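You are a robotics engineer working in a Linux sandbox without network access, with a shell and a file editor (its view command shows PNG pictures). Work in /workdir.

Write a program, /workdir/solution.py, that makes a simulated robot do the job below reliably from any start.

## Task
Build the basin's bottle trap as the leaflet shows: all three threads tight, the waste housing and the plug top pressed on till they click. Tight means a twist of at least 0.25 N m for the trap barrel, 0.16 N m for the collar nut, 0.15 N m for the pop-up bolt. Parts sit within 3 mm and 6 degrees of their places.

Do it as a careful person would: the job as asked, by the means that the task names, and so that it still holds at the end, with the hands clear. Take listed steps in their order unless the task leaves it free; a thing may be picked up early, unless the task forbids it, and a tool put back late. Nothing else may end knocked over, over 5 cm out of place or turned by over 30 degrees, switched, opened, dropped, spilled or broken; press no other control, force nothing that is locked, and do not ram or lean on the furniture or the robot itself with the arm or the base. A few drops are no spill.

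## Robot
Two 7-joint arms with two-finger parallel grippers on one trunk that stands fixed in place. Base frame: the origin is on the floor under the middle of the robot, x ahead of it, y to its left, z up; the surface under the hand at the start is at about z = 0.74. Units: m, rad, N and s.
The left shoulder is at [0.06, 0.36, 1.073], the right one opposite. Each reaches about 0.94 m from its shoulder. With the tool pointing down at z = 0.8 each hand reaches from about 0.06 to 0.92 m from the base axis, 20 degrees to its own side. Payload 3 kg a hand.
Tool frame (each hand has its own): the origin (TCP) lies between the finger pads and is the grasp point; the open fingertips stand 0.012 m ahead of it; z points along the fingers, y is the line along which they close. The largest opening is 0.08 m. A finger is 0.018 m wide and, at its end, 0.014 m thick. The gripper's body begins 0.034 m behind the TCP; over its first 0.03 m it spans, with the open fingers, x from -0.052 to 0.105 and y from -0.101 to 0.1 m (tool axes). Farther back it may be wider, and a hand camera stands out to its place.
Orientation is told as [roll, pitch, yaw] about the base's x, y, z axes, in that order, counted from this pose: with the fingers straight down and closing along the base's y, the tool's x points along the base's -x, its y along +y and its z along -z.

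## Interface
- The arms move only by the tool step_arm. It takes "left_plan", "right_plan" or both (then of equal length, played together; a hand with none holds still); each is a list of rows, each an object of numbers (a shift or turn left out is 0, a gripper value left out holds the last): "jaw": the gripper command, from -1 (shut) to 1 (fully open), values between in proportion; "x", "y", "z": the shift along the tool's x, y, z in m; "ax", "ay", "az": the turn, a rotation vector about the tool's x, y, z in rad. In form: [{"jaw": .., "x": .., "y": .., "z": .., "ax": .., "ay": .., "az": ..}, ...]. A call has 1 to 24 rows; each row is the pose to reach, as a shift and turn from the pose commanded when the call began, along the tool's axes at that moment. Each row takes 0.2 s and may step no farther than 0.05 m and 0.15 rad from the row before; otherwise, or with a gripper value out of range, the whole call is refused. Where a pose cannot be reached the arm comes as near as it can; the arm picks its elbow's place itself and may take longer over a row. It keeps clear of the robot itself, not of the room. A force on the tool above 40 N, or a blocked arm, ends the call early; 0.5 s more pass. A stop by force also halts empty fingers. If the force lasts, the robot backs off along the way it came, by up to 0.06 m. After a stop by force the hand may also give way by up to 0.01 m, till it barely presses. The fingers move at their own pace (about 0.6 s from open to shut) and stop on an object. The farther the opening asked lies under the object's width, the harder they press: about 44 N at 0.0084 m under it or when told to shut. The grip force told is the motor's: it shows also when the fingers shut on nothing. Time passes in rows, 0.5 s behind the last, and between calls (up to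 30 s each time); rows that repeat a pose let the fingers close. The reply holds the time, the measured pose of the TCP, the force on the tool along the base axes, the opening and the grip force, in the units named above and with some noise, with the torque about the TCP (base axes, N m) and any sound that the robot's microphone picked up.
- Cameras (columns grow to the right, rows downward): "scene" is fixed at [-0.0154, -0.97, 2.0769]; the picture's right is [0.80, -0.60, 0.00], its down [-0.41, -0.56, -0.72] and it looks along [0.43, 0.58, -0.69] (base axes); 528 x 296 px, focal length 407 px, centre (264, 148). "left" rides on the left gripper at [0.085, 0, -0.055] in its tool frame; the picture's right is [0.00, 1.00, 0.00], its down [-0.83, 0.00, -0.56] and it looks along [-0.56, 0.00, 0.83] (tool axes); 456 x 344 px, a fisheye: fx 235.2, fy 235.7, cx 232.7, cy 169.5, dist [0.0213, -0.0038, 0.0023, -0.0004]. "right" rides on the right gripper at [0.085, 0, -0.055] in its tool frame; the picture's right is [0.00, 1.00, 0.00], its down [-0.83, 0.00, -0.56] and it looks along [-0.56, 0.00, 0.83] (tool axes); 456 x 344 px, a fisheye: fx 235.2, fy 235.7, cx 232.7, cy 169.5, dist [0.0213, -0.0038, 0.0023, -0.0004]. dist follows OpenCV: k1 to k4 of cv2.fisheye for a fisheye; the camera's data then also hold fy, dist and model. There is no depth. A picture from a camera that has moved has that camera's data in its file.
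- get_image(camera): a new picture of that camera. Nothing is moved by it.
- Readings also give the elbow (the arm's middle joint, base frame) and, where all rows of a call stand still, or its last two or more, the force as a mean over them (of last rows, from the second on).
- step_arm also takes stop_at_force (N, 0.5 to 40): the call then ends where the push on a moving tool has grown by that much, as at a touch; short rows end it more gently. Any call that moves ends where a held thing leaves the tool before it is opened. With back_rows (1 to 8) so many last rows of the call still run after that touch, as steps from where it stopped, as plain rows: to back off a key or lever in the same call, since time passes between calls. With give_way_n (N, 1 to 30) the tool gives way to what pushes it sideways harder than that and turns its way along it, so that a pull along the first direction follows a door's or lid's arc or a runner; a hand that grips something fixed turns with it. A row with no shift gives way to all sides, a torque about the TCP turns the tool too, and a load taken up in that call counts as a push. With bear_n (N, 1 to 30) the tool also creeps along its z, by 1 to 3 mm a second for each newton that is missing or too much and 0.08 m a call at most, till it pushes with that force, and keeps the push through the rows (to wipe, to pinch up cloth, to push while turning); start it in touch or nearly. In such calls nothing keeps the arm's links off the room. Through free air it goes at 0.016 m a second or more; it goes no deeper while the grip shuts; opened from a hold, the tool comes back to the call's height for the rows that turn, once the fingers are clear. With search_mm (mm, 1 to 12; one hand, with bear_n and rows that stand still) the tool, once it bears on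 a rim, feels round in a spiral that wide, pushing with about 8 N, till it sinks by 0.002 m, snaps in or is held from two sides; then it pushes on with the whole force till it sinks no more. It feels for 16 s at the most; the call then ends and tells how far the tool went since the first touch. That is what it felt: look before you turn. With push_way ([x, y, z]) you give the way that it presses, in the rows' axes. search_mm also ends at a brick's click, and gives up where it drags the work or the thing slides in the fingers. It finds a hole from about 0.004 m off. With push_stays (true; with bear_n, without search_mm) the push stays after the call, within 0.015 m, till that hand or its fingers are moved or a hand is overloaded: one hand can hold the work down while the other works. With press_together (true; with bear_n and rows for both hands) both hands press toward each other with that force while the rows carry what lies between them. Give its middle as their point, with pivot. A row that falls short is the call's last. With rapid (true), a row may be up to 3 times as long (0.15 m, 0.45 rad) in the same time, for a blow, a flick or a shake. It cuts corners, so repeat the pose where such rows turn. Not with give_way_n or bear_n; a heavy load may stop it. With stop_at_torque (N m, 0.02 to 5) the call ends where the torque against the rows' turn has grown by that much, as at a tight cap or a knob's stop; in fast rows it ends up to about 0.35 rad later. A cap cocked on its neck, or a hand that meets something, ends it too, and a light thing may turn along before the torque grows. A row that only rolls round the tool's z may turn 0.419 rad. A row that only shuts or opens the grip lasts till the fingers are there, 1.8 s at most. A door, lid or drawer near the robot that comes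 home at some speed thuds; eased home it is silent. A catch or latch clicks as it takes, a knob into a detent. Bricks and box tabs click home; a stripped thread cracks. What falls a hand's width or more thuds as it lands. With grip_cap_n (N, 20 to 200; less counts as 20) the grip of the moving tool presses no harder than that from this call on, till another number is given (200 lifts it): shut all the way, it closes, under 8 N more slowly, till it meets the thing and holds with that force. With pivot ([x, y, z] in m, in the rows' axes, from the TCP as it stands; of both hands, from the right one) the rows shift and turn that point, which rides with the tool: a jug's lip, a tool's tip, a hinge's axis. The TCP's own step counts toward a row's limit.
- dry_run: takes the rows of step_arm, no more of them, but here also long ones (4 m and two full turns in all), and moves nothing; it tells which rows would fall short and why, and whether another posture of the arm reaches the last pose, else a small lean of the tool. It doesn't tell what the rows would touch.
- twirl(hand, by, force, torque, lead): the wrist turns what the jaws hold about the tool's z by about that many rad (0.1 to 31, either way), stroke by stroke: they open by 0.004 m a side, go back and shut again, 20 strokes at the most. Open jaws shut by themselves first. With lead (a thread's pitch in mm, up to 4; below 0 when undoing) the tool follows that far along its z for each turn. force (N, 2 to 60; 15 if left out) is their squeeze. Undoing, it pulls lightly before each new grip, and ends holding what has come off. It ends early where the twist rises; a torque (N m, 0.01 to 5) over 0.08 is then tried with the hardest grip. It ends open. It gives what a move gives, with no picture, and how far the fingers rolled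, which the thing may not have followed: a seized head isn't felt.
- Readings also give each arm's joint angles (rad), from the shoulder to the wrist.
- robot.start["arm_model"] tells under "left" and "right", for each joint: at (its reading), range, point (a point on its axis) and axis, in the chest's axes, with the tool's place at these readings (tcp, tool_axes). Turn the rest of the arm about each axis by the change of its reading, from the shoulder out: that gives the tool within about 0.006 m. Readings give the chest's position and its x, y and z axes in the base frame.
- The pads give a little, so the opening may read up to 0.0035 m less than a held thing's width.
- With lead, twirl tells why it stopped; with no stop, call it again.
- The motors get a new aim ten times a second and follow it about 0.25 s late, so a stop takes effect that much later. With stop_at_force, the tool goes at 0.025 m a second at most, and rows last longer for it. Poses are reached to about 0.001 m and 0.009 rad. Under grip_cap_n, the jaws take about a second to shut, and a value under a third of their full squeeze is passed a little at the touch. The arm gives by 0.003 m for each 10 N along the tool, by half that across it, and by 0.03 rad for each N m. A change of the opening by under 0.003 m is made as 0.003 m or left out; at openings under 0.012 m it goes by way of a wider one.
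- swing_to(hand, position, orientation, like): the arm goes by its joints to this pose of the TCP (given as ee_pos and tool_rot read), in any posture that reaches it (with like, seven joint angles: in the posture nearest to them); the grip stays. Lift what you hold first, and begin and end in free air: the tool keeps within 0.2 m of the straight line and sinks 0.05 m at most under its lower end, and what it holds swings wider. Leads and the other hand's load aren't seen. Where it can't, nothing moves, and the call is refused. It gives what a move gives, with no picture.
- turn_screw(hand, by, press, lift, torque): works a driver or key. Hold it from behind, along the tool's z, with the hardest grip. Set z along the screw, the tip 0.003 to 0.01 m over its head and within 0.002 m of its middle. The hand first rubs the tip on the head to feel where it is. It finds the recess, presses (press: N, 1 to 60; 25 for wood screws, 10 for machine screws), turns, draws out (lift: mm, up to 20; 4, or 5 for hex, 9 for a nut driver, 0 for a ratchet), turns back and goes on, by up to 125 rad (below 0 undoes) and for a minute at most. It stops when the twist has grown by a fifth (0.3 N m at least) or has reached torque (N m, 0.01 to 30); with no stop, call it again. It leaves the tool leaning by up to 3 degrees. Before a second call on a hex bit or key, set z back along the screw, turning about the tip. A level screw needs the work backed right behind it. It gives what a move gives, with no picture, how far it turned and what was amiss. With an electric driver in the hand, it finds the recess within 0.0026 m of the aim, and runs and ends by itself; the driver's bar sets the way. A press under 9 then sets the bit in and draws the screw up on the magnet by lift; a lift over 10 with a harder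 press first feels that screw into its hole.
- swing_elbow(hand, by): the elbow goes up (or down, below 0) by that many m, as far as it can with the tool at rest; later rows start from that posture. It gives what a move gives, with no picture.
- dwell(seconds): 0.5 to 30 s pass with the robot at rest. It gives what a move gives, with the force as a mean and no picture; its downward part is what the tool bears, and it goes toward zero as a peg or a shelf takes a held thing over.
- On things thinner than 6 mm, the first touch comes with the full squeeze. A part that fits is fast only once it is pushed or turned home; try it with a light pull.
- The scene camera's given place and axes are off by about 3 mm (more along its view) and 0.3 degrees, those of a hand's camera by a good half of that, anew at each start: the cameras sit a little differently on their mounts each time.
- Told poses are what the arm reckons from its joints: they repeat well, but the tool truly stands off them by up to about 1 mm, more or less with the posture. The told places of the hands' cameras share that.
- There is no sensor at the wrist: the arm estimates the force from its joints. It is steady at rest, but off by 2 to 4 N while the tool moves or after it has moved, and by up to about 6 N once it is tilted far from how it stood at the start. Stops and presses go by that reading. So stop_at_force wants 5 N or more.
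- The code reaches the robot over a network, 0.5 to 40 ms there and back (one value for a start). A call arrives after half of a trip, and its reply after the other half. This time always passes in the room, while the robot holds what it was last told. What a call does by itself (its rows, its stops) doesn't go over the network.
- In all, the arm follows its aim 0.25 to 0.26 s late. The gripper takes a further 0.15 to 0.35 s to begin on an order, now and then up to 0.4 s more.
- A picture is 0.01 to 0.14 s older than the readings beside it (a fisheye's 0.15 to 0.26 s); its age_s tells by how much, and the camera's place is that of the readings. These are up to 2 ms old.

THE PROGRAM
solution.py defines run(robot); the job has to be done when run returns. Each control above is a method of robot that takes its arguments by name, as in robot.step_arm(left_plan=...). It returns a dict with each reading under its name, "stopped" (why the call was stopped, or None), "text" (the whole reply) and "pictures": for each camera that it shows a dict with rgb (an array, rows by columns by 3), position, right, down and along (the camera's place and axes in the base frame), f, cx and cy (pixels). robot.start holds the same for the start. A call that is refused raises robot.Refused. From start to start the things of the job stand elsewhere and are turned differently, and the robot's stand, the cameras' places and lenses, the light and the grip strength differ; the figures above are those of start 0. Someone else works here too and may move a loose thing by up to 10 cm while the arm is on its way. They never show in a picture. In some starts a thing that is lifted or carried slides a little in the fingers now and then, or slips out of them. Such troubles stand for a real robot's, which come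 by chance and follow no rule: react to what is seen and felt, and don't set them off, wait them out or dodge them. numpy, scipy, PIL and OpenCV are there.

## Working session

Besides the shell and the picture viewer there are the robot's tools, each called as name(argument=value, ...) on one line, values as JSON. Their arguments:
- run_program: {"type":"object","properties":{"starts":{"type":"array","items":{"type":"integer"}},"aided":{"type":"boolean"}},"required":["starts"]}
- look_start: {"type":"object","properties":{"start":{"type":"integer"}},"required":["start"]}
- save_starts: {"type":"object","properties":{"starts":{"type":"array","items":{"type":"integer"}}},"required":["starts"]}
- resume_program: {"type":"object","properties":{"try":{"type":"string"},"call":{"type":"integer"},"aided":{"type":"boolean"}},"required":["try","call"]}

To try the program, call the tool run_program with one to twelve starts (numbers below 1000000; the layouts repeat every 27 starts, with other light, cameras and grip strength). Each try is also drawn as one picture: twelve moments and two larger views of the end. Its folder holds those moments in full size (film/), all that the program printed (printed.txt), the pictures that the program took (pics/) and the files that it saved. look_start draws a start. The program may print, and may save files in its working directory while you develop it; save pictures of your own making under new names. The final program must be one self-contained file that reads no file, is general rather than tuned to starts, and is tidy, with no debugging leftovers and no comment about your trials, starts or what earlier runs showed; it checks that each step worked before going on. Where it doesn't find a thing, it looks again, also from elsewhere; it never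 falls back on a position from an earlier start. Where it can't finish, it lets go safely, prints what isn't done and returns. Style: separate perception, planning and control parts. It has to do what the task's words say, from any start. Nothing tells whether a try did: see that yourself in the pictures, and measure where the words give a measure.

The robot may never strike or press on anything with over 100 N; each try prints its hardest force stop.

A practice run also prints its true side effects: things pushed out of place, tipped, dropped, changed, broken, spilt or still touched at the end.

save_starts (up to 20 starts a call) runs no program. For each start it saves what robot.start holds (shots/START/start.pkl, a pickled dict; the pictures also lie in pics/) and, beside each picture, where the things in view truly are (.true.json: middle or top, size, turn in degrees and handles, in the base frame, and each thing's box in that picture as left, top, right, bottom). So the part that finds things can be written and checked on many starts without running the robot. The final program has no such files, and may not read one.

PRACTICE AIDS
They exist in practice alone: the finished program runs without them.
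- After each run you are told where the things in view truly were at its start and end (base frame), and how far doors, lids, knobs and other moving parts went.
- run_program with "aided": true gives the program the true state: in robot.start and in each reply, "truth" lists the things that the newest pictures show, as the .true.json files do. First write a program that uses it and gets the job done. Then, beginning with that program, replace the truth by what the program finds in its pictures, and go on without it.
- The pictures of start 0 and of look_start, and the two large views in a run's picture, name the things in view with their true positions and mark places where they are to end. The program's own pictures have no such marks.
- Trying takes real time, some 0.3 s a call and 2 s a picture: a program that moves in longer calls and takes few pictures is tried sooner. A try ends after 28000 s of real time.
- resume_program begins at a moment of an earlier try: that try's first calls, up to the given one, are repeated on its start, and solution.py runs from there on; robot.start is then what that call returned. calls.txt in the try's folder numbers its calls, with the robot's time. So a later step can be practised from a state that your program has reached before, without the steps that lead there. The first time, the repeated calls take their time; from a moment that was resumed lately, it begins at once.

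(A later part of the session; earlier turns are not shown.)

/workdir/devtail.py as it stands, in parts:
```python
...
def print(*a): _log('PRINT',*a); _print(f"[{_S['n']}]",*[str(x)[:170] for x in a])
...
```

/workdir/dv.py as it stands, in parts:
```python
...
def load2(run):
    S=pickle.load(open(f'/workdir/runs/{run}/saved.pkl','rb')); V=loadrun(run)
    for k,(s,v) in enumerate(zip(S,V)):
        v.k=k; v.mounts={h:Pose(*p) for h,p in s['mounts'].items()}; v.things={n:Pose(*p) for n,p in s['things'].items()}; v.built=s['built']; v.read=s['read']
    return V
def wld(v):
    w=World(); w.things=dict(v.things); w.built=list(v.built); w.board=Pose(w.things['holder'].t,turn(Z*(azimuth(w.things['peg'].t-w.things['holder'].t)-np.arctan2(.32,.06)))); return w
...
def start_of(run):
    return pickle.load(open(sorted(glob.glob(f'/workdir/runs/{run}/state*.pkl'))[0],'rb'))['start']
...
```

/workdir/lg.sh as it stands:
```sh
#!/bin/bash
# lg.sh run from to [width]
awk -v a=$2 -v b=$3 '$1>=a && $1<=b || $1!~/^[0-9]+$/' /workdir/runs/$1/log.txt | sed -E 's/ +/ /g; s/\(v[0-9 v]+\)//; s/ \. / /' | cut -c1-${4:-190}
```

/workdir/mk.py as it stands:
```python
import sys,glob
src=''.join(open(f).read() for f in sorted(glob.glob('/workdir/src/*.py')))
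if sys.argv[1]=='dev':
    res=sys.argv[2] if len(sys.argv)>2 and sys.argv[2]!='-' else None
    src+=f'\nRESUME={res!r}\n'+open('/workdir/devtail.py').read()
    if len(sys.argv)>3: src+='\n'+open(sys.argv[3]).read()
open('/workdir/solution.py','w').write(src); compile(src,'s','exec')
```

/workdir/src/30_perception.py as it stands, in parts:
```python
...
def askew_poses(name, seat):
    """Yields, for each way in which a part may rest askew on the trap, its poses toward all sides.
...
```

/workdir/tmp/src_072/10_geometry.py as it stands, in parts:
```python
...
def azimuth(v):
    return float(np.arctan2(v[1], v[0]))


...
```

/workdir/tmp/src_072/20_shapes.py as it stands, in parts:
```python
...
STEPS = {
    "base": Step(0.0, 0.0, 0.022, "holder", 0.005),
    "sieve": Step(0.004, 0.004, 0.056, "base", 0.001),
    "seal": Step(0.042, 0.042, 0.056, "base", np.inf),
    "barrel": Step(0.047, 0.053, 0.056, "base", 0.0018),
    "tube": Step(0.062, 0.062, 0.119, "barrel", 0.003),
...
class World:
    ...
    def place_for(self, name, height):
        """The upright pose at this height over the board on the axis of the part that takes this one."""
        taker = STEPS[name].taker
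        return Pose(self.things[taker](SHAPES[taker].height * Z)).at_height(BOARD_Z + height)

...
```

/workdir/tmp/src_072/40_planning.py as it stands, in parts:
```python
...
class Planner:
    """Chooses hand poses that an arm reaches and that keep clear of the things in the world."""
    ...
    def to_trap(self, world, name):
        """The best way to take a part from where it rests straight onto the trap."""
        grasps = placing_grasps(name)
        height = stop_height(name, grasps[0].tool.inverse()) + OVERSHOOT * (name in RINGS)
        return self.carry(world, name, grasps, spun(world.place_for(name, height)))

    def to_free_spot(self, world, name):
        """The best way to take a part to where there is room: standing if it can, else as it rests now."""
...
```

```bash
cd /workdir; cat > tmp/b3.py <<'E'
import sys; sys.path.insert(0,"/workdir")
from dv import *
for run,n in (('073_start486',803),('073_start492',700),('073_start505',812)):
    V=load2(run); v=min(V,key=lambda v:abs(int(v.name)-n)); w=wld(v); pl=Planner(start_of(run))
    poses=next(askew_poses('bolt',w.place_for('bolt',STEPS['bolt'].seat)))
    out=[]
    for p in poses[::2]:
        w.things['bolt']=p; c=pl.to_trap(w,'bolt'); d=pl.to_free_spot(w,name='bolt')
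        out.append((round(np.degrees(azimuth(p.axis))),c and round(float(c.cost),1),d and round(float(d.cost),1)))
    print(run,out)
E
python tmp/b3.py; sed -n 180,222p src/40_planning.py; grep -n "def to_free_spot" -B42 -A26 src/40_planning.py
```

```text
073_start486 [(-90, 3.0, None), (-60, 3.8, None), (-30, 2.8, 2.8), (0, 2.8, 2.3), (30, 2.8, 2.8), (60, 2.6, None), (90, 2.8, None), (120, 2.8, None), (150, 2.8, 2.8), (180, 2.8, 2.3), (-150, 2.8, 2.8), (-120, 2.8, None)]
073_start492 [(-90, 2.2, None), (-60, 2.2, None), (-30, 2.4, 2.4), (0, 2.4, 2.0), (30, 2.4, 2.4), (60, 3.4, None), (90, 2.2, None), (120, 2.2, None), (150, 2.1, 2.8), (180, 2.1, 2.0), (-150, 2.1, 2.4), (-120, 2.2, None)]
073_start505 [(-90, 4.6, None), (-60, 6.1, None), (-30, 3.8, 3.5), (0, 3.6, 3.0), (30, 3.6, 3.0), (60, 3.6, None), (90, 2.6, None), (120, 2.8, None), (150, 2.8, 4.0), (180, 2.8, 3.4), (-150, 2.8, None), (-120, 3.2, None)]
def placing_grasps(name):
    """The grasps with which a part may be put on upright."""
    if name in RINGS:
        return upright_grasps(name, (0, -5, 5, -10, 10, -15, 15, -21, 21))
    grasps = upright_grasps(name, (0, -8, 8, -16, 16, -26, 26, 38))
    if name not in ("flange", "plug"):
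        grasps += upright_grasps(name, (52, 65, 78, 90), (0, 0.0035, 0.0065))
    return grasps


def shifting_grasps(name, pose):
    """Other grasps for a part that rests in this pose; they only serve to take it to where there is room."""
    shape, grasps = SHAPES[name], []
    if is_upside_down(name, pose):
        return inverted_grasps(name)
    if pose.tilt < 0.7:
        grasps = upright_grasps(name, (-22, 22, -32, 32, -42, 42, -52, 52))
        higher = {"housing": 0.01, "tube": 0.01, "nut": 0.004}.get(name)
        return grasps + [g._replace(tool=g.tool.shifted(higher * Z), cost=g.cost + 0.5) for g in grasps if higher]
    if name == "barrel":
        for spin, pitch in product((np.pi / 2, -np.pi / 2), np.radians([90, 75, 105, -90, -75, -105])):
            grasps.append(grasp_at(0.005 * Z, spin, pitch, 0.058, 0.005, cost=3.0))
        for spin, pitch in product(SPINS, np.radians([90, 70, -90, -70])):
            grasp = grasp_at(0.052 * Z, spin, pitch, 0.033, 0.005, cost=2.5)
            grasps.append(grasp._replace(tool=shape.lathes[1].frame @ grasp.tool))
        return grasps + upright_grasps(name, np.outer((1, -1), (65, 78, 90, 103)).ravel(), (0, 0.0035))
    if name == "bolt":
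        across = Pose(shape.middle, axes_from(-X, Z) @ turn(np.pi * X))
        for spin, pitch in product((np.pi / 2, -np.pi / 2), np.radians([0, -15, 15, -30, 30, -45, 45])):
            lowest = -0.009 + PAD_HALF * (abs(np.cos(pitch)) + abs(np.sin(pitch)))
            grasp = grasp_at(lowest * Z, spin, pitch, shape.height, 0.005, cost=2.0)
            grasps.append(grasp._replace(tool=across @ grasp.tool))
    places = [(shape.height * share, 2 * shape.radius, 0.0) for share in (0.35, 0.5, 0.65)]
    if name == "bolt":
        places += [(0.013, 0.022, 1.5), (0.047, 0.022, 1.5), (0.0, 0.008, 3.0), (0.06, 0.008, 3.0)]
        places += [(-0.0025, 0.008, 4.0), (0.0625, 0.008, 4.0)]
    spins = np.radians([roll + side for roll in (0, 12, -12, 24, -24) for side in (0, 180)])
    pitches = np.radians([side * pitch for pitch in (90, 77, 103, 64, 116, 51, 129) for side in (-1, 1)])
    for (height, width, cost), spin, pitch, short in product(places, spins, pitches, (0, 0.004, 0.0075)):
        grasps.append(grasp_at(height * Z, spin, pitch, width, 0.0045 - short / 5, short, cost + 200 * short))
    return grasps


404-        shape, rest = SHAPES[name], world.changed(**{name: None})
405-        middle = R @ shape.middle
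406-        foot = Pose([-middle[0], -middle[1], -(shape.skin @ R[2]).min()], R)
407-        targets = [foot.turned(spin * Z, 0 * Z).shifted(spot)
408-                   for spot in self.free_spots(world, name) for spin in SPINS]
409-        if not targets:
410-            return []
411-        points = np.array([target(shape.skin[::3]) for target in targets])
412-        tight, wide = self.room(rest, points, np.zeros(points.shape[1]))
413-        on_board = (np.abs(world.board.local(points)[..., :2]) < BOARD_HALF).all(axis=(1, 2))
414-        return [target for target, ok in zip(targets, (tight > -0.001) & (wide > 0.012) & on_board) if ok]
415-
416-    def spots_for(self, world, hand, name, grasp, rested, planned):
417-        """Targets for putting a held part down: as planned, else as it rested or as it hangs, or a little higher."""
418-        attitudes = nearest_rest(name, rested), DOWN @ grasp.tool.R.T
419-        spares = ([target.shifted(lift * Z) for target in self.resting_targets(world, name, R)]
420-                  for lift, R in product((0.0, 0.004, 0.01, 0.02), attitudes))
421-        for targets in chain([planned], spares):
422-            if targets and np.isfinite(self.put_costs(world, hand, name, grasp, targets, 0.003).min()):
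423-                return targets
424-        return []
425-
426-    def handover(self, world, giver, name, given):
427-        """Where to hold a part out, top foremost, and how the other hand takes it crosswise; None if it can't."""
428-        toward, best = unit(self.arms[other(giver)].shoulder - self.arms[giver].shoulder), (np.inf, None)
429-        grasps = [top_grasp(name, azimuth(given.tool.R[:, 1]) + spin, 0.0) for spin in (0, np.pi)]
430-        for x, z, spin in product((0.46, 0.54), (1.0, 1.08), SPINS):
431-            part = Pose([x, 0, z], axes_from(toward, Z) @ turn(spin * Z))
432-            beside = (part @ given.tool, given.opening)
433-            giving = self.costs(world, giver, [[beside[0]]], given.opening)[0]
434-            for grasp in grasps if giving < best[0] else ():
435-                way = [part @ grasp.tool, (part @ grasp.tool).backed(SIDE_HOVER)]
436-                cost = giving + self.costs(world, other(giver), [way], grasp.opening, (), beside)[0]
437-                best = min(best, (cost, (part, grasp)), key=itemgetter(0))
438-        return best[1]
439-
440-    def to_trap(self, world, name):
441-        """The best way to take a part from where it rests straight onto the trap."""
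442-        grasps = placing_grasps(name)
443-        height = stop_height(name, grasps[0].tool.inverse()) + OVERSHOOT * (name in RINGS)
444-        return self.carry(world, name, grasps, spun(world.place_for(name, height)))
445-
446:    def to_free_spot(self, world, name):
447-        """The best way to take a part to where there is room: standing if it can, else as it rests now."""
448-        pose, carry = world.things[name], None
449-        if name in RINGS and world.is_at_trap(pose):
450-            carry = self.carry(world, name, hanging_grasps(name, pose), self.resting_targets(world, name, pose.R))
451-        if carry:
452-            return carry._replace(targets=[])
453-        if 0 in RESTS[name]:
454-            carry = self.carry(world, name, placing_grasps(name), self.resting_targets(world, name, np.eye(3)))
455-        for lift in (0.0, 0.005):
456-            carry = carry or self.carry(world, name, shifting_grasps(name, pose), [
457-                target.shifted(lift * Z) for target in self.resting_targets(world, name, nearest_rest(name, pose))])
458-        return carry
459-
460-    def will_be_blocked(self, world, name):
461-        """Whether the trap, grown up to this part's step, will stand in the way of taking it."""
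462-        later = world.before(name)
463-        if "barrel" in later.built:
464-            toward = azimuth(world.middle(name) - world.board.t)
465-            later.things["barrel"] = Pose(later.things["barrel"].t, turn(toward * Z))
466-        carry = self.to_trap(later, name)
467-        return carry is None or carry.cost > carry.grasp.cost + 3.0
468-
469-    def sweep(self, world, hand, name, other_hand=None, hover=HOVER):
470-        """The widest sweep of a hand round an upright part that it holds from above; None if there is none."""
471-        foot, best = world.stood_up(name), None
472-        spins = -np.linspace(0, 2 * np.pi, 48, endpoint=False)
```

```bash
cd /workdir; awk 'length>120' src/*.py; python tmp/unused.py; python mk.py dev - && rm -rf tmp/src_075 && cp -r src tmp/src_075; df -h /workdir | tail -1
```

```text
once: ['__call__', '__matmul__']
attr never read: set()
edges {'eye', 'stride'}
hides {'eye'}
undefined: set()
/dev/vda        252G  5.7G   76G   7% /
```

run_program(starts=[514,515,517,520,522,523,525,527,528,530,531,533], aided=true)

```text
start 514: the program ran to its end; ended at 1427 s after 904 calls; force stops 0; side effects: none; picture: runs/075_start514/film.png
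truly, at the start (base frame, m): hair sieve middle [0.774, 0.078, 0.777], turned 88.0 degrees; base seal middle [0.672, 0.105, 0.759], turned -90.0 degrees; dip tube middle [0.688, 0.297, 0.797], turned -105.0 degrees; tube washer middle [0.848, 0.179, 0.751], turned -153.0 degrees; waste gasket middle [0.672, -0.255, 0.76], turned -90.0 degrees; strainer flange middle [0.769, -0.223, 0.757], turned -112.0 degrees; trap barrel middle [0.752, 0.177, 0.772], turned -91.0 degrees; collar nut middle [0.812, -0.118, 0.758], turned 125.0 degrees; waste housing middle [0.618, 0.001, 0.769], turned -108.0 degrees; pop-up bolt middle [0.734, -0.12, 0.759], turned 15.0 degrees; plug top middle [0.804, -0.411, 0.755], turned 15.0 degrees; trap base middle [0.74, -0.03, 0.776], turned -90.0 degrees; grey draining board middle [0.74, -0.03, 0.755], turned -90.0 degrees
truly, at the end (base frame, m): base seal middle [0.741, -0.029, 0.792], turned -118.0 degrees; dip tube middle [0.74, -0.029, 0.859], turned -56.0 degrees; waste gasket middle [0.739, -0.03, 0.933], turned -114.0 degrees; strainer flange middle [0.739, -0.029, 0.931], turned -141.0 degrees; trap barrel middle [0.738, -0.012, 0.831], turned 95.0 degrees; collar nut middle [0.74, -0.029, 0.867], turned -166.0 degrees; waste housing middle [0.74, -0.029, 0.913], turned -133.0 degrees; pop-up bolt middle [0.74, -0.029, 0.941], turned 95.0 degrees; plug top middle [0.74, -0.029, 0.971], turned 18.0 degrees
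[105] While fitting the seal: stopped in row 8 (left hand): the held thing left the tool; the commanded pose is now the measured one
[266] The barrel is tight with a twist of 0.43 N m
[504] The nut is tight with a twist of 0.23 N m
[616] While fitting the flange: stopped in row 4 (right hand): the held thing left the tool; the commanded pose is now the measured one
[836] The bolt is tight with a twist of 0.27 N m
[904] The trap is built

start 515: the program ran to its end; ended at 1360 s after 871 calls; force stops 0; side effects: none; picture: runs/075_start515/film.png
truly, at the start (base frame, m): hair sieve middle [0.666, -0.069, 0.777], turned 59.0 degrees; base seal middle [0.672, 0.105, 0.759], turned -90.0 degrees; dip tube middle [0.797, 0.175, 0.797], turned 73.0 degrees; tube washer middle [0.817, -0.04, 0.751], turned 170.0 degrees; waste gasket middle [0.672, -0.255, 0.76], turned -90.0 degrees; strainer flange middle [0.771, -0.279, 0.757], turned 0.0 degrees; trap barrel middle [0.608, 0.266, 0.768], turned -28.0 degrees; collar nut middle [0.604, -0.402, 0.755], turned -91.0 degrees; waste housing middle [0.811, 0.096, 0.769], turned 107.0 degrees; pop-up bolt middle [0.723, -0.374, 0.759], turned 70.0 degrees; plug top middle [0.849, -0.385, 0.758], turned -70.0 degrees; trap base middle [0.74, -0.03, 0.776], turned -90.0 degrees; grey draining board middle [0.74, -0.03, 0.755], turned -90.0 degrees
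truly, at the end (base frame, m): base seal middle [0.741, -0.03, 0.792], turned 12.0 degrees; dip tube middle [0.741, -0.031, 0.859], turned 115.0 degrees; waste gasket middle [0.74, -0.031, 0.933], turned 167.0 degrees; strainer flange middle [0.74, -0.031, 0.931], turned -104.0 degrees; trap barrel middle [0.736, -0.014, 0.831], turned 106.0 degrees; collar nut middle [0.741, -0.03, 0.867], turned 85.0 degrees; waste housing middle [0.741, -0.031, 0.913], turned 6.0 degrees; pop-up bolt middle [0.741, -0.031, 0.941], turned -126.0 degrees; plug top middle [0.741, -0.031, 0.971], turned -70.0 degrees
[268] The barrel is tight with a twist of 0.35 N m
[490] The nut is tight with a twist of 0.24 N m
[802] The bolt is tight with a twist of 0.27 N m
[871] The trap is built

start 517: the program ran to its end; ended at 1559 s after 1027 calls; force stops 0; side effects: none; picture: runs/075_start517/film.png
truly, at the start (base frame, m): hair sieve middle [0.729, 0.323, 0.777], turned -135.0 degrees; base seal middle [0.672, 0.105, 0.759], turned -90.0 degrees; dip tube middle [0.726, 0.04, 0.797], turned -122.0 degrees; tube washer middle [0.864, 0.28, 0.751], turned 57.0 degrees; waste gasket middle [0.672, -0.255, 0.76], turned -90.0 degrees; strainer flange middle [0.794, -0.293, 0.757], turned 2.0 degrees; trap barrel middle [0.758, 0.205, 0.772], turned 98.0 degrees; collar nut middle [0.725, -0.156, 0.758], turned 46.0 degrees; waste housing middle [0.802, 0.053, 0.769], turned 167.0 degrees; pop-up bolt middle [0.889, -0.323, 0.751], turned -120.0 degrees; plug top middle [0.749, -0.388, 0.758], turned -79.0 degrees; trap base middle [0.74, -0.03, 0.776], turned -90.0 degrees; grey draining board middle [0.74, -0.03, 0.755], turned -90.0 degrees
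truly, at the end (base frame, m): base seal middle [0.741, -0.03, 0.792], turned 21.0 degrees; dip tube middle [0.741, -0.029, 0.859], turned -140.0 degrees; waste gasket middle [0.741, -0.029, 0.933], turned -117.0 degrees; strainer flange middle [0.741, -0.029, 0.931], turned -26.0 degrees; trap barrel middle [0.736, -0.014, 0.831], turned 108.0 degrees; collar nut middle [0.741, -0.03, 0.867], turned 63.0 degrees; waste housing middle [0.741, -0.029, 0.913], turned 139.0 degrees; pop-up bolt middle [0.741, -0.029, 0.941], turned -36.0 degrees; plug top middle [0.741, -0.029, 0.971], turned -45.0 degrees
[307] The barrel is tight with a twist of 0.43 N m
[400] While fitting the washer: the washer does not sit right on the trap
[437] While fitting the washer: something is in the fingers' way
[639] The nut is tight with a twist of 0.41 N m
[962] The bolt is tight with a twist of 0.22 N m
[1027] The trap is built

start 520: the program ran to its end; ended at 1416 s after 867 calls; force stops 0; side effects: none; picture: runs/075_start520/film.png
truly, at the start (base frame, m): hair sieve middle [0.637, 0.0, 0.777], turned -66.0 degrees; base seal middle [0.672, 0.155, 0.759], turned -90.0 degrees; dip tube middle [0.774, 0.129, 0.797], turned -51.0 degrees; tube washer middle [0.743, 0.36, 0.751], turned 114.0 degrees; waste gasket middle [0.672, -0.205, 0.76], turned -90.0 degrees; strainer flange middle [0.789, -0.172, 0.757], turned 176.0 degrees; trap barrel middle [0.62, 0.369, 0.77], turned 153.0 degrees; collar nut middle [0.639, -0.113, 0.758], turned 26.0 degrees; waste housing middle [0.775, -0.067, 0.769], turned 81.0 degrees; pop-up bolt middle [0.706, -0.317, 0.759], turned 85.0 degrees; plug top middle [0.81, -0.326, 0.758], turned -170.0 degrees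; trap base middle [0.74, 0.02, 0.776], turned -90.0 degrees; grey draining board middle [0.74, 0.02, 0.755], turned -90.0 degrees
truly, at the end (base frame, m): base seal middle [0.741, 0.02, 0.792], turned 81.0 degrees; dip tube middle [0.741, 0.019, 0.859], turned 169.0 degrees; waste gasket middle [0.741, 0.019, 0.933], turned -160.0 degrees; strainer flange middle [0.742, 0.018, 0.931], turned 151.0 degrees; trap barrel middle [0.733, 0.004, 0.831], turned -116.0 degrees; collar nut middle [0.741, 0.019, 0.867], turned -95.0 degrees; waste housing middle [0.741, 0.019, 0.913], turned 58.0 degrees; pop-up bolt middle [0.741, 0.019, 0.941], turned 103.0 degrees; plug top middle [0.741, 0.019, 0.971], turned -128.0 degrees
[60] While fitting the sieve: the sieve is not where it was
[279] The barrel is tight with a twist of 0.43 N m
[473] The nut is tight with a twist of 0.31 N m
[788] The bolt is tight with a twist of 0.20 N m
[867] The trap is built

start 522: the program ran to its end; ended at 1409 s after 876 calls; force stops 0; side effects: none; picture: runs/075_start522/film.png
truly, at the start (base frame, m): hair sieve middle [0.883, 0.32, 0.773], turned 166.0 degrees; base seal middle [0.672, 0.105, 0.759], turned -90.0 degrees; dip tube middle [0.767, 0.247, 0.797], turned -178.0 degrees; tube washer middle [0.684, 0.196, 0.751], turned 15.0 degrees; waste gasket middle [0.672, -0.255, 0.76], turned -90.0 degrees; strainer flange middle [0.802, -0.255, 0.757], turned -90.0 degrees; trap barrel middle [0.636, 0.297, 0.771], turned -165.0 degrees; collar nut middle [0.73, -0.187, 0.758], turned 88.0 degrees; waste housing middle [0.618, -0.057, 0.769], turned -24.0 degrees; pop-up bolt middle [0.802, -0.037, 0.759], turned 45.0 degrees; plug top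 middle [0.748, -0.388, 0.758], turned 163.0 degrees; trap base middle [0.74, -0.03, 0.776], turned -90.0 degrees; grey draining board middle [0.74, -0.03, 0.755], turned -90.0 degrees
truly, at the end (base frame, m): base seal middle [0.74, -0.03, 0.792], turned -75.0 degrees; dip tube middle [0.741, -0.029, 0.859], turned -159.0 degrees; waste gasket middle [0.741, -0.029, 0.933], turned -119.0 degrees; strainer flange middle [0.741, -0.029, 0.931], turned -121.0 degrees; trap barrel middle [0.735, -0.013, 0.831], turned 110.0 degrees; collar nut middle [0.741, -0.029, 0.867], turned -179.0 degrees; waste housing middle [0.741, -0.029, 0.913], turned -54.0 degrees; pop-up bolt middle [0.741, -0.029, 0.941], turned 117.0 degrees; plug top middle [0.741, -0.029, 0.971], turned 165.0 degrees
[199] While fitting the barrel: something is in the part's way
[204] While fitting the barrel: the barrel is stuck on the trap
[305] The barrel is tight with a twist of 0.33 N m
[523] The nut is tight with a twist of 0.31 N m
[808] The bolt is tight with a twist of 0.20 N m
[876] The trap is built

start 523: the program ran to its end; ended at 1349 s after 853 calls; force stops 0; side effects: none; picture: runs/075_start523/film.png
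truly, at the start (base frame, m): hair sieve middle [0.636, 0.022, 0.777], turned -179.0 degrees; base seal middle [0.672, 0.105, 0.759], turned -90.0 degrees; dip tube middle [0.806, 0.067, 0.797], turned -88.0 degrees; tube washer middle [0.837, 0.336, 0.751], turned -126.0 degrees; waste gasket middle [0.672, -0.255, 0.76], turned -90.0 degrees; strainer flange middle [0.823, -0.225, 0.757], turned -114.0 degrees; trap barrel middle [0.838, 0.203, 0.772], turned -169.0 degrees; collar nut middle [0.602, -0.144, 0.756], turned -90.0 degrees; waste housing middle [0.746, -0.139, 0.769], turned -73.0 degrees; pop-up bolt middle [0.721, -0.392, 0.759], turned 69.0 degrees; plug top middle [0.829, -0.412, 0.755], turned -179.0 degrees
truly, at the end (base frame, m): base seal middle [0.74, -0.029, 0.792], turned -84.0 degrees; dip tube middle [0.741, -0.029, 0.859], turned -19.0 degrees; waste gasket middle [0.742, -0.029, 0.933], turned -121.0 degrees; strainer flange middle [0.741, -0.029, 0.931], turned -143.0 degrees; trap barrel middle [0.736, -0.013, 0.831], turned 105.0 degrees; collar nut middle [0.741, -0.03, 0.867], turned -57.0 degrees; waste housing middle [0.741, -0.029, 0.913], turned -99.0 degrees; pop-up bolt middle [0.741, -0.029, 0.941], turned -56.0 degrees; plug top middle [0.741, -0.029, 0.971], turned -131.0 degrees
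[245] The barrel is tight with a twist of 0.60 N m
[478] The nut is tight with a twist of 0.31 N m
[773] The bolt is tight with a twist of 0.27 N m
[853] The trap is built

start 525: the program ran to its end; ended at 1356 s after 883 calls; force stops 0; side effects: none; picture: runs/075_start525/film.png
truly, at the start (base frame, m): hair sieve middle [0.778, 0.161, 0.777], turned -32.0 degrees; base seal middle [0.672, 0.205, 0.759], turned -90.0 degrees; dip tube middle [0.742, 0.351, 0.797], turned -166.0 degrees; tube washer middle [0.689, 0.423, 0.751], turned 83.0 degrees; waste gasket middle [0.672, -0.155, 0.76], turned -90.0 degrees; strainer flange middle [0.802, -0.155, 0.757], turned -90.0 degrees; trap barrel middle [0.865, 0.325, 0.772], turned -97.0 degrees; collar nut middle [0.605, -0.084, 0.757], turned 98.0 degrees; waste housing middle [0.75, -0.044, 0.769], turned -75.0 degrees; pop-up bolt middle [0.66, 0.006, 0.759], turned -17.0 degrees; plug top middle [0.714, -0.29, 0.758], turned 114.0 degrees; trap base middle [0.74, 0.07, 0.776], turned -90.0 degrees; grey draining board middle [0.74, 0.07, 0.755], turned -90.0 degrees
truly, at the end (base frame, m): base seal middle [0.74, 0.07, 0.792], turned -152.0 degrees; dip tube middle [0.74, 0.07, 0.859], turned 112.0 degrees; waste gasket middle [0.74, 0.07, 0.933], turned -114.0 degrees; strainer flange middle [0.74, 0.07, 0.931], turned -100.0 degrees; trap barrel middle [0.73, 0.057, 0.831], turned -129.0 degrees; collar nut middle [0.741, 0.07, 0.867], turned 35.0 degrees; waste housing middle [0.74, 0.07, 0.913], turned -129.0 degrees; pop-up bolt middle [0.74, 0.07, 0.941], turned -91.0 degrees; plug top middle [0.74, 0.07, 0.971], turned 114.0 degrees
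[299] The barrel is tight with a twist of 0.40 N m
[523] The nut is tight with a twist of 0.36 N m
[814] The bolt is tight with a twist of 0.22 N m
[883] The trap is built

start 527: the program ran to its end; ended at 1452 s after 963 calls; force stops 0; side effects: none; picture: runs/075_start527/film.png
truly, at the start (base frame, m): hair sieve middle [0.76, 0.199, 0.777], turned -81.0 degrees; base seal middle [0.672, 0.205, 0.759], turned -90.0 degrees; dip tube middle [0.646, 0.29, 0.797], turned -7.0 degrees; tube washer middle [0.782, 0.447, 0.749], turned -14.0 degrees; waste gasket middle [0.672, -0.155, 0.76], turned -90.0 degrees; strainer flange middle [0.802, -0.155, 0.757], turned -90.0 degrees; trap barrel middle [0.617, 0.385, 0.77], turned 173.0 degrees; collar nut middle [0.647, 0.044, 0.758], turned -94.0 degrees; waste housing middle [0.634, -0.236, 0.77], turned -51.0 degrees; pop-up bolt middle [0.742, -0.008, 0.759], turned -124.0 degrees; plug top middle [0.796, -0.282, 0.758], turned 149.0 degrees; trap base middle [0.74, 0.07, 0.776], turned -90.0 degrees; grey draining board middle [0.74, 0.07, 0.755], turned -90.0 degrees
truly, at the end (base frame, m): base seal middle [0.74, 0.068, 0.792], turned 42.0 degrees; dip tube middle [0.741, 0.069, 0.859], turned 97.0 degrees; waste gasket middle [0.741, 0.069, 0.933], turned -114.0 degrees; strainer flange middle [0.74, 0.069, 0.931], turned -38.0 degrees; trap barrel middle [0.734, 0.053, 0.831], turned -114.0 degrees; collar nut middle [0.741, 0.069, 0.867], turned 36.0 degrees; waste housing middle [0.741, 0.069, 0.913], turned 151.0 degrees; pop-up bolt middle [0.741, 0.069, 0.941], turned -58.0 degrees; plug top middle [0.741, 0.069, 0.971], turned -156.0 degrees
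[75] While moving the bolt aside: stopped in row 10 (right hand): the held thing left the tool; the commanded pose is now the measured one
[344] The barrel is tight with a twist of 0.51 N m
[373] While fitting the tube: stopped in row 6 (left hand): the held thing left the tool; the commanded pose is now the measured one
[605] The nut is tight with a twist of 0.29 N m
[894] The bolt is tight with a twist of 0.21 N m
[963] The trap is built

start 528: the program ran to its end; ended at 1923 s after 1175 calls; force stops 1, the hardest at 40 N; side effects: none; picture: runs/075_start528/film.png
truly, at the start (base frame, m): hair sieve middle [0.691, 0.213, 0.777], turned -33.0 degrees; base seal middle [0.722, 0.105, 0.759], turned -90.0 degrees; dip tube middle [0.838, 0.041, 0.797], turned -164.0 degrees; tube washer middle [0.881, 0.222, 0.751], turned -136.0 degrees; waste gasket middle [0.722, -0.255, 0.76], turned -90.0 degrees; strainer flange middle [0.692, 0.004, 0.757], turned -118.0 degrees; trap barrel middle [0.778, 0.259, 0.772], turned 80.0 degrees; collar nut middle [0.775, -0.343, 0.758], turned 89.0 degrees; waste housing middle [0.819, -0.135, 0.769], turned 123.0 degrees; pop-up bolt middle [0.685, -0.091, 0.759], turned 30.0 degrees; plug top middle [0.858, -0.388, 0.758], turned 122.0 degrees; trap base middle [0.79, -0.03, 0.776], turned -90.0 degrees; grey draining board middle [0.79, -0.03, 0.755], turned -90.0 degrees
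truly, at the end (base frame, m): base seal middle [0.792, -0.03, 0.792], turned -88.0 degrees; dip tube middle [0.792, -0.029, 0.859], turned 152.0 degrees; waste gasket middle [0.792, -0.029, 0.933], turned 168.0 degrees; strainer flange middle [0.792, -0.029, 0.931], turned -127.0 degrees; trap barrel middle [0.79, -0.012, 0.831], turned 96.0 degrees; collar nut middle [0.791, -0.03, 0.867], turned 139.0 degrees; waste housing middle [0.792, -0.029, 0.913], turned 68.0 degrees; pop-up bolt middle [0.792, -0.029, 0.941], turned 107.0 degrees; plug top middle [0.792, -0.029, 0.971], turned 140.0 degrees
[344] The barrel is tight with a twist of 0.37 N m
[398] While fitting the washer: stopped in row 1 (left hand): the force on the tool passed its limit at 40 N (the readings are from after the stop); the commanded pose is now t
[444] No view from there: the right hand has no free way
[469] While fitting the washer: the washer does not sit right on the trap
[738] The nut is tight with a twist of 0.45 N m
[1109] The bolt is tight with a twist of 0.20 N m
[1175] The trap is built

start 530: the program ran to its end; ended at 1265 s after 919 calls; force stops 0; side effects: none; picture: runs/075_start530/film.png
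truly, at the start (base frame, m): hair sieve middle [0.846, 0.233, 0.777], turned 14.0 degrees; base seal middle [0.722, 0.105, 0.759], turned -90.0 degrees; dip tube middle [0.686, 0.308, 0.797], turned 119.0 degrees; tube washer middle [0.916, 0.206, 0.751], turned 164.0 degrees; waste gasket middle [0.722, -0.255, 0.76], turned -90.0 degrees; strainer flange middle [0.834, -0.268, 0.757], turned -84.0 degrees; trap barrel middle [0.764, 0.261, 0.772], turned 101.0 degrees; collar nut middle [0.685, 0.024, 0.758], turned -33.0 degrees; waste housing middle [0.871, -0.03, 0.769], turned 29.0 degrees; pop-up bolt middle [0.778, -0.41, 0.756], turned -122.0 degrees; plug top middle [0.698, -0.411, 0.755], turned 42.0 degrees; trap base middle [0.79, -0.03, 0.776], turned -90.0 degrees
truly, at the end (base frame, m): base seal middle [0.789, -0.03, 0.792], turned 168.0 degrees; dip tube middle [0.789, -0.03, 0.859], turned 105.0 degrees; tube washer middle [0.871, 0.012, 0.751], turned 81.0 degrees; waste gasket middle [0.722, -0.255, 0.76], turned -90.0 degrees; strainer flange middle [0.834, -0.268, 0.757], turned -84.0 degrees; trap barrel middle [0.806, -0.035, 0.831], turned -19.0 degrees; collar nut middle [0.685, 0.024, 0.758], turned -33.0 degrees; waste housing middle [0.702, 0.18, 0.769], turned 23.0 degrees; pop-up bolt middle [0.778, -0.41, 0.756], turned -116.0 degrees; plug top middle [0.698, -0.411, 0.755], turned 42.0 degrees
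[303] The barrel is tight with a twist of 0.44 N m
[395] While fitting the washer: stopped in row 7 (right hand): the held thing left the tool; the commanded pose is now the measured one
[419] While fitting the washer: the washer is not where it was
[425] While fitting the washer: the washer is not where it was
[475] While fitting the washer: the washer is not to be seen
[529] While fitting the washer: the washer is not to be seen
[585] While fitting the washer: the washer is not to be seen
[639] While fitting the washer: the washer is not to be seen
[695] While fitting the washer: the washer is not to be seen
[749] While fitting the washer: the washer is not to be seen
[805] While fitting the washer: the washer is not to be seen
[859] While fitting the washer: the washer is not to be seen
[915] While fitting the washer: the washer is not to be seen
[915] Stopping: gave up fitting the washer
[919] Not done: washer, nut, housing, gasket, flange, bolt, plug

start 531: the program ran to its end; ended at 1270 s after 833 calls; force stops 0; side effects: none; picture: runs/075_start531/film.png
truly, at the start (base frame, m): hair sieve middle [0.632, 0.028, 0.777], turned -145.0 degrees; base seal middle [0.672, 0.105, 0.759], turned -90.0 degrees; dip tube middle [0.827, 0.15, 0.797], turned 58.0 degrees; tube washer middle [0.74, 0.157, 0.751], turned -114.0 degrees; waste gasket middle [0.672, -0.255, 0.76], turned -90.0 degrees; strainer flange middle [0.63, -0.082, 0.757], turned -64.0 degrees; trap barrel middle [0.671, 0.296, 0.772], turned 149.0 degrees; collar nut middle [0.803, 0.061, 0.758], turned 60.0 degrees; waste housing middle [0.805, -0.12, 0.769], turned 146.0 degrees; pop-up bolt middle [0.735, -0.186, 0.759], turned 65.0 degrees; plug top middle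 [0.778, -0.356, 0.758], turned -100.0 degrees; trap base middle [0.74, -0.03, 0.776], turned -90.0 degrees; grey draining board middle [0.74, -0.03, 0.755], turned -90.0 degrees
truly, at the end (base frame, m): base seal middle [0.741, -0.03, 0.792], turned 78.0 degrees; dip tube middle [0.741, -0.029, 0.859], turned -92.0 degrees; waste gasket middle [0.74, -0.029, 0.933], turned -121.0 degrees; strainer flange middle [0.74, -0.029, 0.931], turned -94.0 degrees; trap barrel middle [0.735, -0.046, 0.831], turned -110.0 degrees; collar nut middle [0.741, -0.03, 0.867], turned -110.0 degrees; waste housing middle [0.741, -0.029, 0.913], turned 116.0 degrees; pop-up bolt middle [0.741, -0.029, 0.941], turned 154.0 degrees; plug top middle [0.741, -0.029, 0.971], turned -100.0 degrees
[239] The barrel is tight with a twist of 0.33 N m
[262] While fitting the tube: stopped in row 6 (left hand): the held thing left the tool; the commanded pose is now the measured one
[350] While fitting the nut: the nut is not where it was
[478] The nut is tight with a twist of 0.28 N m
[767] The bolt is tight with a twist of 0.22 N m
[833] The trap is built

start 533: the program ran to its end; ended at 609 s after 372 calls; force stops 0; side effects: bt nut is still touched; picture: runs/075_start533/film.png
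truly, at the start (base frame, m): hair sieve middle [0.758, 0.166, 0.777], turned 126.0 degrees; base seal middle [0.672, 0.105, 0.759], turned -90.0 degrees; dip tube middle [0.781, 0.096, 0.797], turned -118.0 degrees; tube washer middle [0.616, 0.054, 0.751], turned -79.0 degrees; waste gasket middle [0.672, -0.255, 0.76], turned -90.0 degrees; strainer flange middle [0.658, -0.166, 0.757], turned -106.0 degrees; trap barrel middle [0.617, 0.307, 0.771], turned -116.0 degrees; collar nut middle [0.637, -0.051, 0.758], turned 74.0 degrees; waste housing middle [0.767, -0.163, 0.769], turned -86.0 degrees; pop-up bolt middle [0.756, -0.336, 0.759], turned 34.0 degrees; plug top middle [0.758, -0.41, 0.755], turned -22.0 degrees; trap base middle [0.74, -0.03, 0.776], turned -90.0 degrees; grey draining board middle [0.74, -0.03, 0.755], turned -90.0 degrees
truly, at the end (base frame, m): base seal middle [0.74, -0.031, 0.792], turned -171.0 degrees; dip tube middle [0.74, -0.03, 0.859], turned -147.0 degrees; tube washer middle [0.74, -0.03, 0.87], turned -34.0 degrees; waste gasket middle [0.672, -0.255, 0.76], turned -90.0 degrees; strainer flange middle [0.658, -0.166, 0.757], turned -106.0 degrees; trap barrel middle [0.724, -0.036, 0.831], turned -161.0 degrees; collar nut middle [0.639, -0.049, 0.788], turned 74.0 degrees; waste housing middle [0.767, -0.163, 0.769], turned -86.0 degrees; pop-up bolt middle [0.761, -0.333, 0.759], turned 34.0 degrees; plug top middle [0.758, -0.41, 0.755], turned -22.0 degrees; trap base middle [0.74, -0.03, 0.776], turned 165.0 degrees; grey draining board middle [0.74, -0.03, 0.755], turned -90.0 degrees; bottle trap leaflet middle [0.998, -0.197, 0.873], turned -87.0 degrees
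[242] The barrel is tight with a twist of 0.48 N m
[372] While fitting the nut: the right hand has no free way off the board
[372] While fitting the nut: the right hand has no free way off the board
[372] While fitting the nut: the right hand has no free way off the board
[372] While fitting the nut: the right hand has no free way off the board
[372] While fitting the nut: the right hand has no free way off the board
[372] While fitting the nut: the right hand has no free way off the board
[372] While fitting the nut: the right hand has no free way off the board
[372] While fitting the nut: the right hand has no free way off the board
[372] While fitting the nut: the right hand has no free way off the board
[372] While fitting the nut: the right hand has no free way off the board
[372] While fitting the nut: the right hand has no free way off the board
[372] While fitting the nut: the right hand has no free way off the board
[372] Stopping: gave up fitting the nut
[372] While clearing the hands: the right hand has no free way off the board
[372] While clearing the hands: the right hand has no free way off the board
[372] While clearing the hands: the right hand has no free way off the board
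[372] Not done: nut, housing, gasket, flange, bolt, plug
```

```bash
cd /workdir; ./lg.sh 075_start533 355 373 200 | head -40; ls runs/075_start533/state*
```

```text
 355 584 fit_on_trap washer  -> (0.5616 <740.2 -30.9 866.5 t0.1 x-0>) mid[0.7402, -0.0309, 0.8699] TRUTH [0.74, -0.03, 0.87] t0 y-34.0 
 355 584 ===== nut real1372 cpu136
 355 584 inspect nut
 355 584 to_trap nut -> Carry(0.9 right G<-0.9 0.9 25.2 t154.0 x-45>w0.05) 
 355 584 travel right <621.8 -33.6 868.2 t154.0 x-45> 0.062 (nut)
 355 584 _leave left
 361 596 refit nut <638.2 -50.1 748.0 t0.0 x0>  -> (0.7114 <639.8 -50.3 748.0 t0.0 x-0>) mid[0.6398, -0.0503, 0.7585] TRUTH [0.637, -0.051, 0.758] t0 y74.0 
 361 596 travel right <621.8 -33.6 818.2 t154.0 x-45> 0.062 (nut)
 364 598 refit nut <639.8 -50.3 748.0 t0.0 x-0>  -> (0.6813 <639.1 -50.1 747.9 t0.0 x-0>) mid[0.6391, -0.0501, 0.7584] TRUTH [0.637, -0.051, 0.758] t0 y74.0 
 364 598 take right nut G<-0.9 0.9 25.2 t154.0 x-45>w0.05
 367 604 feel right <638.1 -49.1 773.1 t154.0 x-45> -> <638.2 -48.1 773.1 t154.1 x-45> at<638.2 -48.1 773.1 t154.1 x-45> F[-1.4, -0.5, 1.5] 
 370 607 grip right 0.05 200 -> None w0.0489 f48.1 
 372 609 fit_held nut <-9.9 0.0 23.3 t154.0 x-48>  -> (0.7155 <-10.2 -0.5 23.6 t154.0 x-48>) d[-0.0004, -0.0005, 0.0003] a0.001 mid[0.6398, -0.049, 0.788] TRUTH [0.639, -0.049, 0.788] t0 y74.0 
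 372 609 hold_as right <-10.2 -0.5 23.6 t154.0 x-48>
 372 609 put_on right nut [24]
 372 609 travel right <740.0 -30.4 955.6 t154.0 x1>
 372 609 _leave right
 372 609 PRINT While fitting the nut: the right hand has no free way off the board
 372 609 recover
 372 609 set_down right
 372 609 travel right <665.2 179.4 803.7 t154.0 x-0>
 372 609 _leave right
 372 609 PRINT While fitting the nut: the right hand has no free way off the board
 372 609 recover
 372 609 set_down right
 372 609 travel right <665.7 178.9 803.7 t154.0 x30>
 372 609 _leave right
 372 609 PRINT While fitting the nut: the right hand has no free way off the board
 372 609 recover
 372 609 set_down right
 372 609 travel right <769.7 -254.7 803.7 t154.0 x-45>
 372 609 _leave right
 372 609 PRINT While fitting the nut: the right hand has no free way off the board
 372 609 recover
 372 609 set_down right
 372 609 travel right <771.1 -256.4 803.7 t154.0 x75>
 372 609 _leave right
 372 609 PRINT While fitting the nut: the right hand has no free way off the board
 372 609 recover
 372 609 set_down right
runs/075_start533/state112.pkl
runs/075_start533/state205.pkl
runs/075_start533/state278.pkl
runs/075_start533/state313.pkl
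runs/075_start533/state355.pkl
runs/075_start533/state49.pkl
runs/075_start533/state81.pkl
```

```bash
cd /workdir; ./lg.sh 075_start530 395 530 210 | grep -v '_leave\|strains\|swing' | grep -v 't161.9' | head -60; sed -n 458,540p src/30_perception.py
```

```text
 395 697 STOPPED stopped in row 7 (right hand): the held thing left the tool; the commanded pose is now the measured one
 395 697 TEXT heard: thud
 395 697 PRINT While fitting the washer: stopped in row 7 (right hand): the held thing left the tool; the commanded pose is now the measured one
 395 697 recover
 395 697 let_go right 0.0242 0.04
 397 700 relocate washer <790.9 -29.2 929.7 t0.2 x-69>
 397 700 look_at [0.7903, -0.0293, 0.8738] 0.13 3 ()
 397 700 travel right <786.3 -27.0 927.8 t162.0 x150> 0.08
 401 703 travel right <786.3 -31.6 927.8 t162.0 x-150> 0.08
 404 706 travel right <790.3 -33.9 927.8 t162.0 x-90> 0.08
 407 709 fit_on_trap washer  -> (0 <790.0 -29.2 867.6 t0.1 x-0>) mid[0.79, -0.0292, 0.871] TRUTH [0.871, 0.012, 0.751] t0 y81.0 cpu2
 407 709 find washer <790.9 -29.2 929.7 t0.2 x-69>
 407 709 look_at [0.7909, -0.0292, 0.778] 0.25
 407 709 travel right <762.8 -1.2 934.9 t146.0 x-45> 0.08
 410 715 travel right <752.6 -18.9 934.9 t146.0 x-15> 0.08
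 413 717 search washer  [0.6609, -0.1592] [0.9209, 0.1008] -> (0.7562 <869.5 10.6 753.0 t5.0 x0>) mid[0.8698, 0.0107, 0.7564] TRUTH [0.871, 0.012, 0.751] t0 y81.0 
 413 717 check_last_step
 413 717 look_at [0.7904, -0.0292, 0.908] 0.13 2 ()
 413 717 travel right <763.4 -21.9 954.4 t162.0 x-15> 0.08
 416 719 travel right <789.2 -33.6 962.0 t162.0 x-105> 0.08
 419 724 fit_on_trap tube  -> (0.7389 <789.0 -30.7 809.5 t0.5 x0>) mid[0.7888, -0.0303, 0.8585] TRUTH [0.789, -0.03, 0.859] t0 y105.0 
 419 724 ===== washer real2343 cpu358
 419 724 inspect washer
 419 724 look_at [0.8698, 0.0107, 0.7564] 0.16
 419 724 PRINT While fitting the washer: the washer is not where it was
 419 724 recover
 419 724 relocate washer <869.5 10.6 753.0 t5.0 x-166>
 419 724 find washer <869.5 10.6 753.0 t5.0 x-166>
 419 724 look_at [0.8698, 0.0107, 0.778] 0.25
 419 724 travel right <830.1 10.7 934.9 t146.0 x-0> 0.08
 422 729 travel right <835.4 -9.2 934.9 t146.0 x30> 0.08
 425 731 search washer  [0.7398, -0.1193] [0.9998, 0.1407] -> (0.7806 <870.8 12.2 750.4 t5.4 x-0>) mid[0.8707, 0.0119, 0.7538] TRUTH [0.871, 0.012, 0.751] t0 y81.0 
 425 731 ===== washer real2350 cpu359
 425 731 inspect washer
 425 731 look_at [0.8707, 0.0119, 0.7538] 0.16
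 425 731 PRINT While fitting the washer: the washer is not where it was
 425 731 recover
 425 731 relocate washer <870.8 12.2 750.4 t5.4 x69>
 425 731 find washer <870.8 12.2 750.4 t5.4 x69>
 425 731 look_at [0.8707, 0.0119, 0.778] 0.25
 425 731 travel right <832.4 1.7 934.9 t146.0 x15> 0.08
 428 734 travel right <832.4 22.2 934.9 t146.0 x-15> 0.08
 431 736 search washer  [0.7407, -0.1181] [1.0007, 0.1419] -> (0 None) 
 453 759 search washer  [0.5632, -0.5011] [1.0182, 0.4389] -> (0 None) 
 475 780 search washer  [0.5632, -0.5011] [1.0182, 0.4389] -> (0 None) 
 475 780 PRINT While fitting the washer: the washer is not to be seen
 475 780 recover
 475 780 relocate washer None
 475 780 look_at [0.7886, -0.0299, 0.8738] 0.13 3 ()
 475 780 travel left <784.0 -29.9 927.8 t162.0 x180> 0.08
 478 783 travel left <786.3 -25.9 927.8 t162.0 x120> 0.08
 481 786 travel left <761.6 -37.1 920.2 t162.0 x15> 0.08
 484 791 fit_on_trap washer  -> (0 <788.4 -29.5 867.3 t0.1 x-0>) mid[0.7884, -0.0295, 0.8707] TRUTH [0.871, 0.012, 0.751] t0 y81.0 cpu2
 484 791 find washer None
 507 818 search washer  [0.5632, -0.5011] [1.0182, 0.4389] -> (0 None) 
 529 839 search washer  [0.5632, -0.5011] [1.0182, 0.4389] -> (0 None) 
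 529 839 PRINT While fitting the washer: the washer is not to be seen
 529 839 recover
 529 839 relocate washer None
 529 839 look_at [0.7886, -0.0299, 0.8738] 0.13 3 ()

    Patches with much of the thing's colour on the board come first.
    """
    counts = np.ceil((high - low) / 0.11).astype(int)
    size, found = (high - low) / counts, []
    step = 0.003 if SHAPES[name].round and abs(rest.axis[2]) > 0.99 else 0.005
    grid = lattice([step * X, step * Y], (size / 2 / step + 1).astype(int))
    for index in np.ndindex(*counts):
        centre = np.r_[low + (np.array(index) + 0.5) * size, BOARD_Z]
        near = best_views(views, centre, 3)
        if near:
            shifts = grid + (world.floor(centre + grid) - BOARD_Z)[:, None] * Z
            share = colour_share(name, rest.shifted(centre), near, shifts) * (world.credit(centre + shifts) > 0)
            for other, _ in world.others(name):
                share *= np.linalg.norm((centre + shifts - world.middle(other))[:, :2], axis=1) > 0.022
            if share.max() > 0.22:
                hope = (share ** 4 * np.where(shifts[:, 2] < -0.004, 0.02, 1)).sum()
                found.append((hope, centre, near, shifts[share > 0.22]))
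    return [patch[1:] for patch in sorted(found, key=lambda patch: -patch[0])]


def guesses_in(name, rests, patch):
    """The likeliest poses in a patch, with their scores."""
    centre, near, shifts = patch
    found = []
    for rest in rests:
        pose = rest.shifted(centre)
        score = edge_score(name, pose, near, shifts, spacing=5.0)[0]
        score = score * colour_factor(colour_share(name, pose, near, shifts))
        for _ in range(2):
            best = score.argmax()
            found.append((score[best], pose.shifted(shifts[best])))
            score = score * (np.linalg.norm(shifts - shifts[best], axis=1) > 0.015)
    return sorted(found, key=lambda guess: -guess[0])[:4]


def search(name, views, world, low, high, tilts=None, refuted=lambda pose: False):
    """Looks for a thing that rests with its middle within the bounds. Returns the best score and pose."""
    best, others = (0.0, None), world.others(name)
    for tilt in tilts or RESTS[name]:
        rests = list(resting_poses(name, tilt))
        todo, guesses = patches(name, rests[0], views, world, low, high), []
        while todo:
            count = len(todo) if len(rests) == 1 else 1 if best[0] == 0 and len(todo) > 12 else 3
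            guesses += [guess for patch in todo[:count] for guess in guesses_in(name, rests, patch)]
            todo, guesses = todo[count:], sorted(guesses, key=lambda guess: -guess[0])
            for _ in range(6 if len(rests) == 1 or not todo else 2):
                if not guesses or guesses[0][0] < max(0.07, 0.25 * best[0]):
                    break
                guess = guesses.pop(0)[1]
                near = best_views(views, guess(SHAPES[name].middle), 4)
                score, pose = settle(name, sharpen(name, guess, near[:3], others, 0.003, 0.16), near, others)
                if name == "barrel" and score > DOUBTFUL:
                    score, pose = either_way(name, pose, near, world)
                in_view = max((view.shows(pose(SHAPES[name].skin)).mean() for view in near), default=0)
                score *= min(1.5 * in_view, 1) * float(world.credit(pose(SHAPES[name].middle)))
                if score > best[0] and is_possible(name, pose, world) and not refuted(pose):
                    best = (score, pose)
            if best[0] > SURE:
                return best
    return best


def find_board(views, low, high):
    """The board's pose, from the holder in its middle and its outline; None if it isn't seen."""
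    for name in ("holder with base", "holder"):
        score, holder = search(name, views, World(), low, high, (0,))
        if score > 0.27:
            break
    else:
        return None
    guesses = [Pose([*holder.t[:2], BOARD_Z], turn(yaw * Z)) for yaw in np.arange(-0.6, 0.6, 0.008)]
    board = max(guesses, key=lambda guess: edge_score("board", guess, views)[0, 0])
    board = fit({"board": board}, views, {"board": [0.002, 0.002, 1e-6, 1e-6, 1e-6, 0.02]})[0]["board"]
    return Pose([*holder.t[:2], BOARD_Z], board.R)


def calibrate(views, world):
    """Corrects the cameras' mounts, and the world's things with them, from views of them from many sides."""
    spreads = {name: FLAT if name in ("holder", "base") else FREE for name in world.things}
    things = {name: pose for name, pose in world.things.items() if name not in ("peg", "socket")}
    things = fit(things, views, spreads, reaches=(6, 5, 4, 3, 2, 1.5), calibrate=True)[0]
    world.things.update(things)
```

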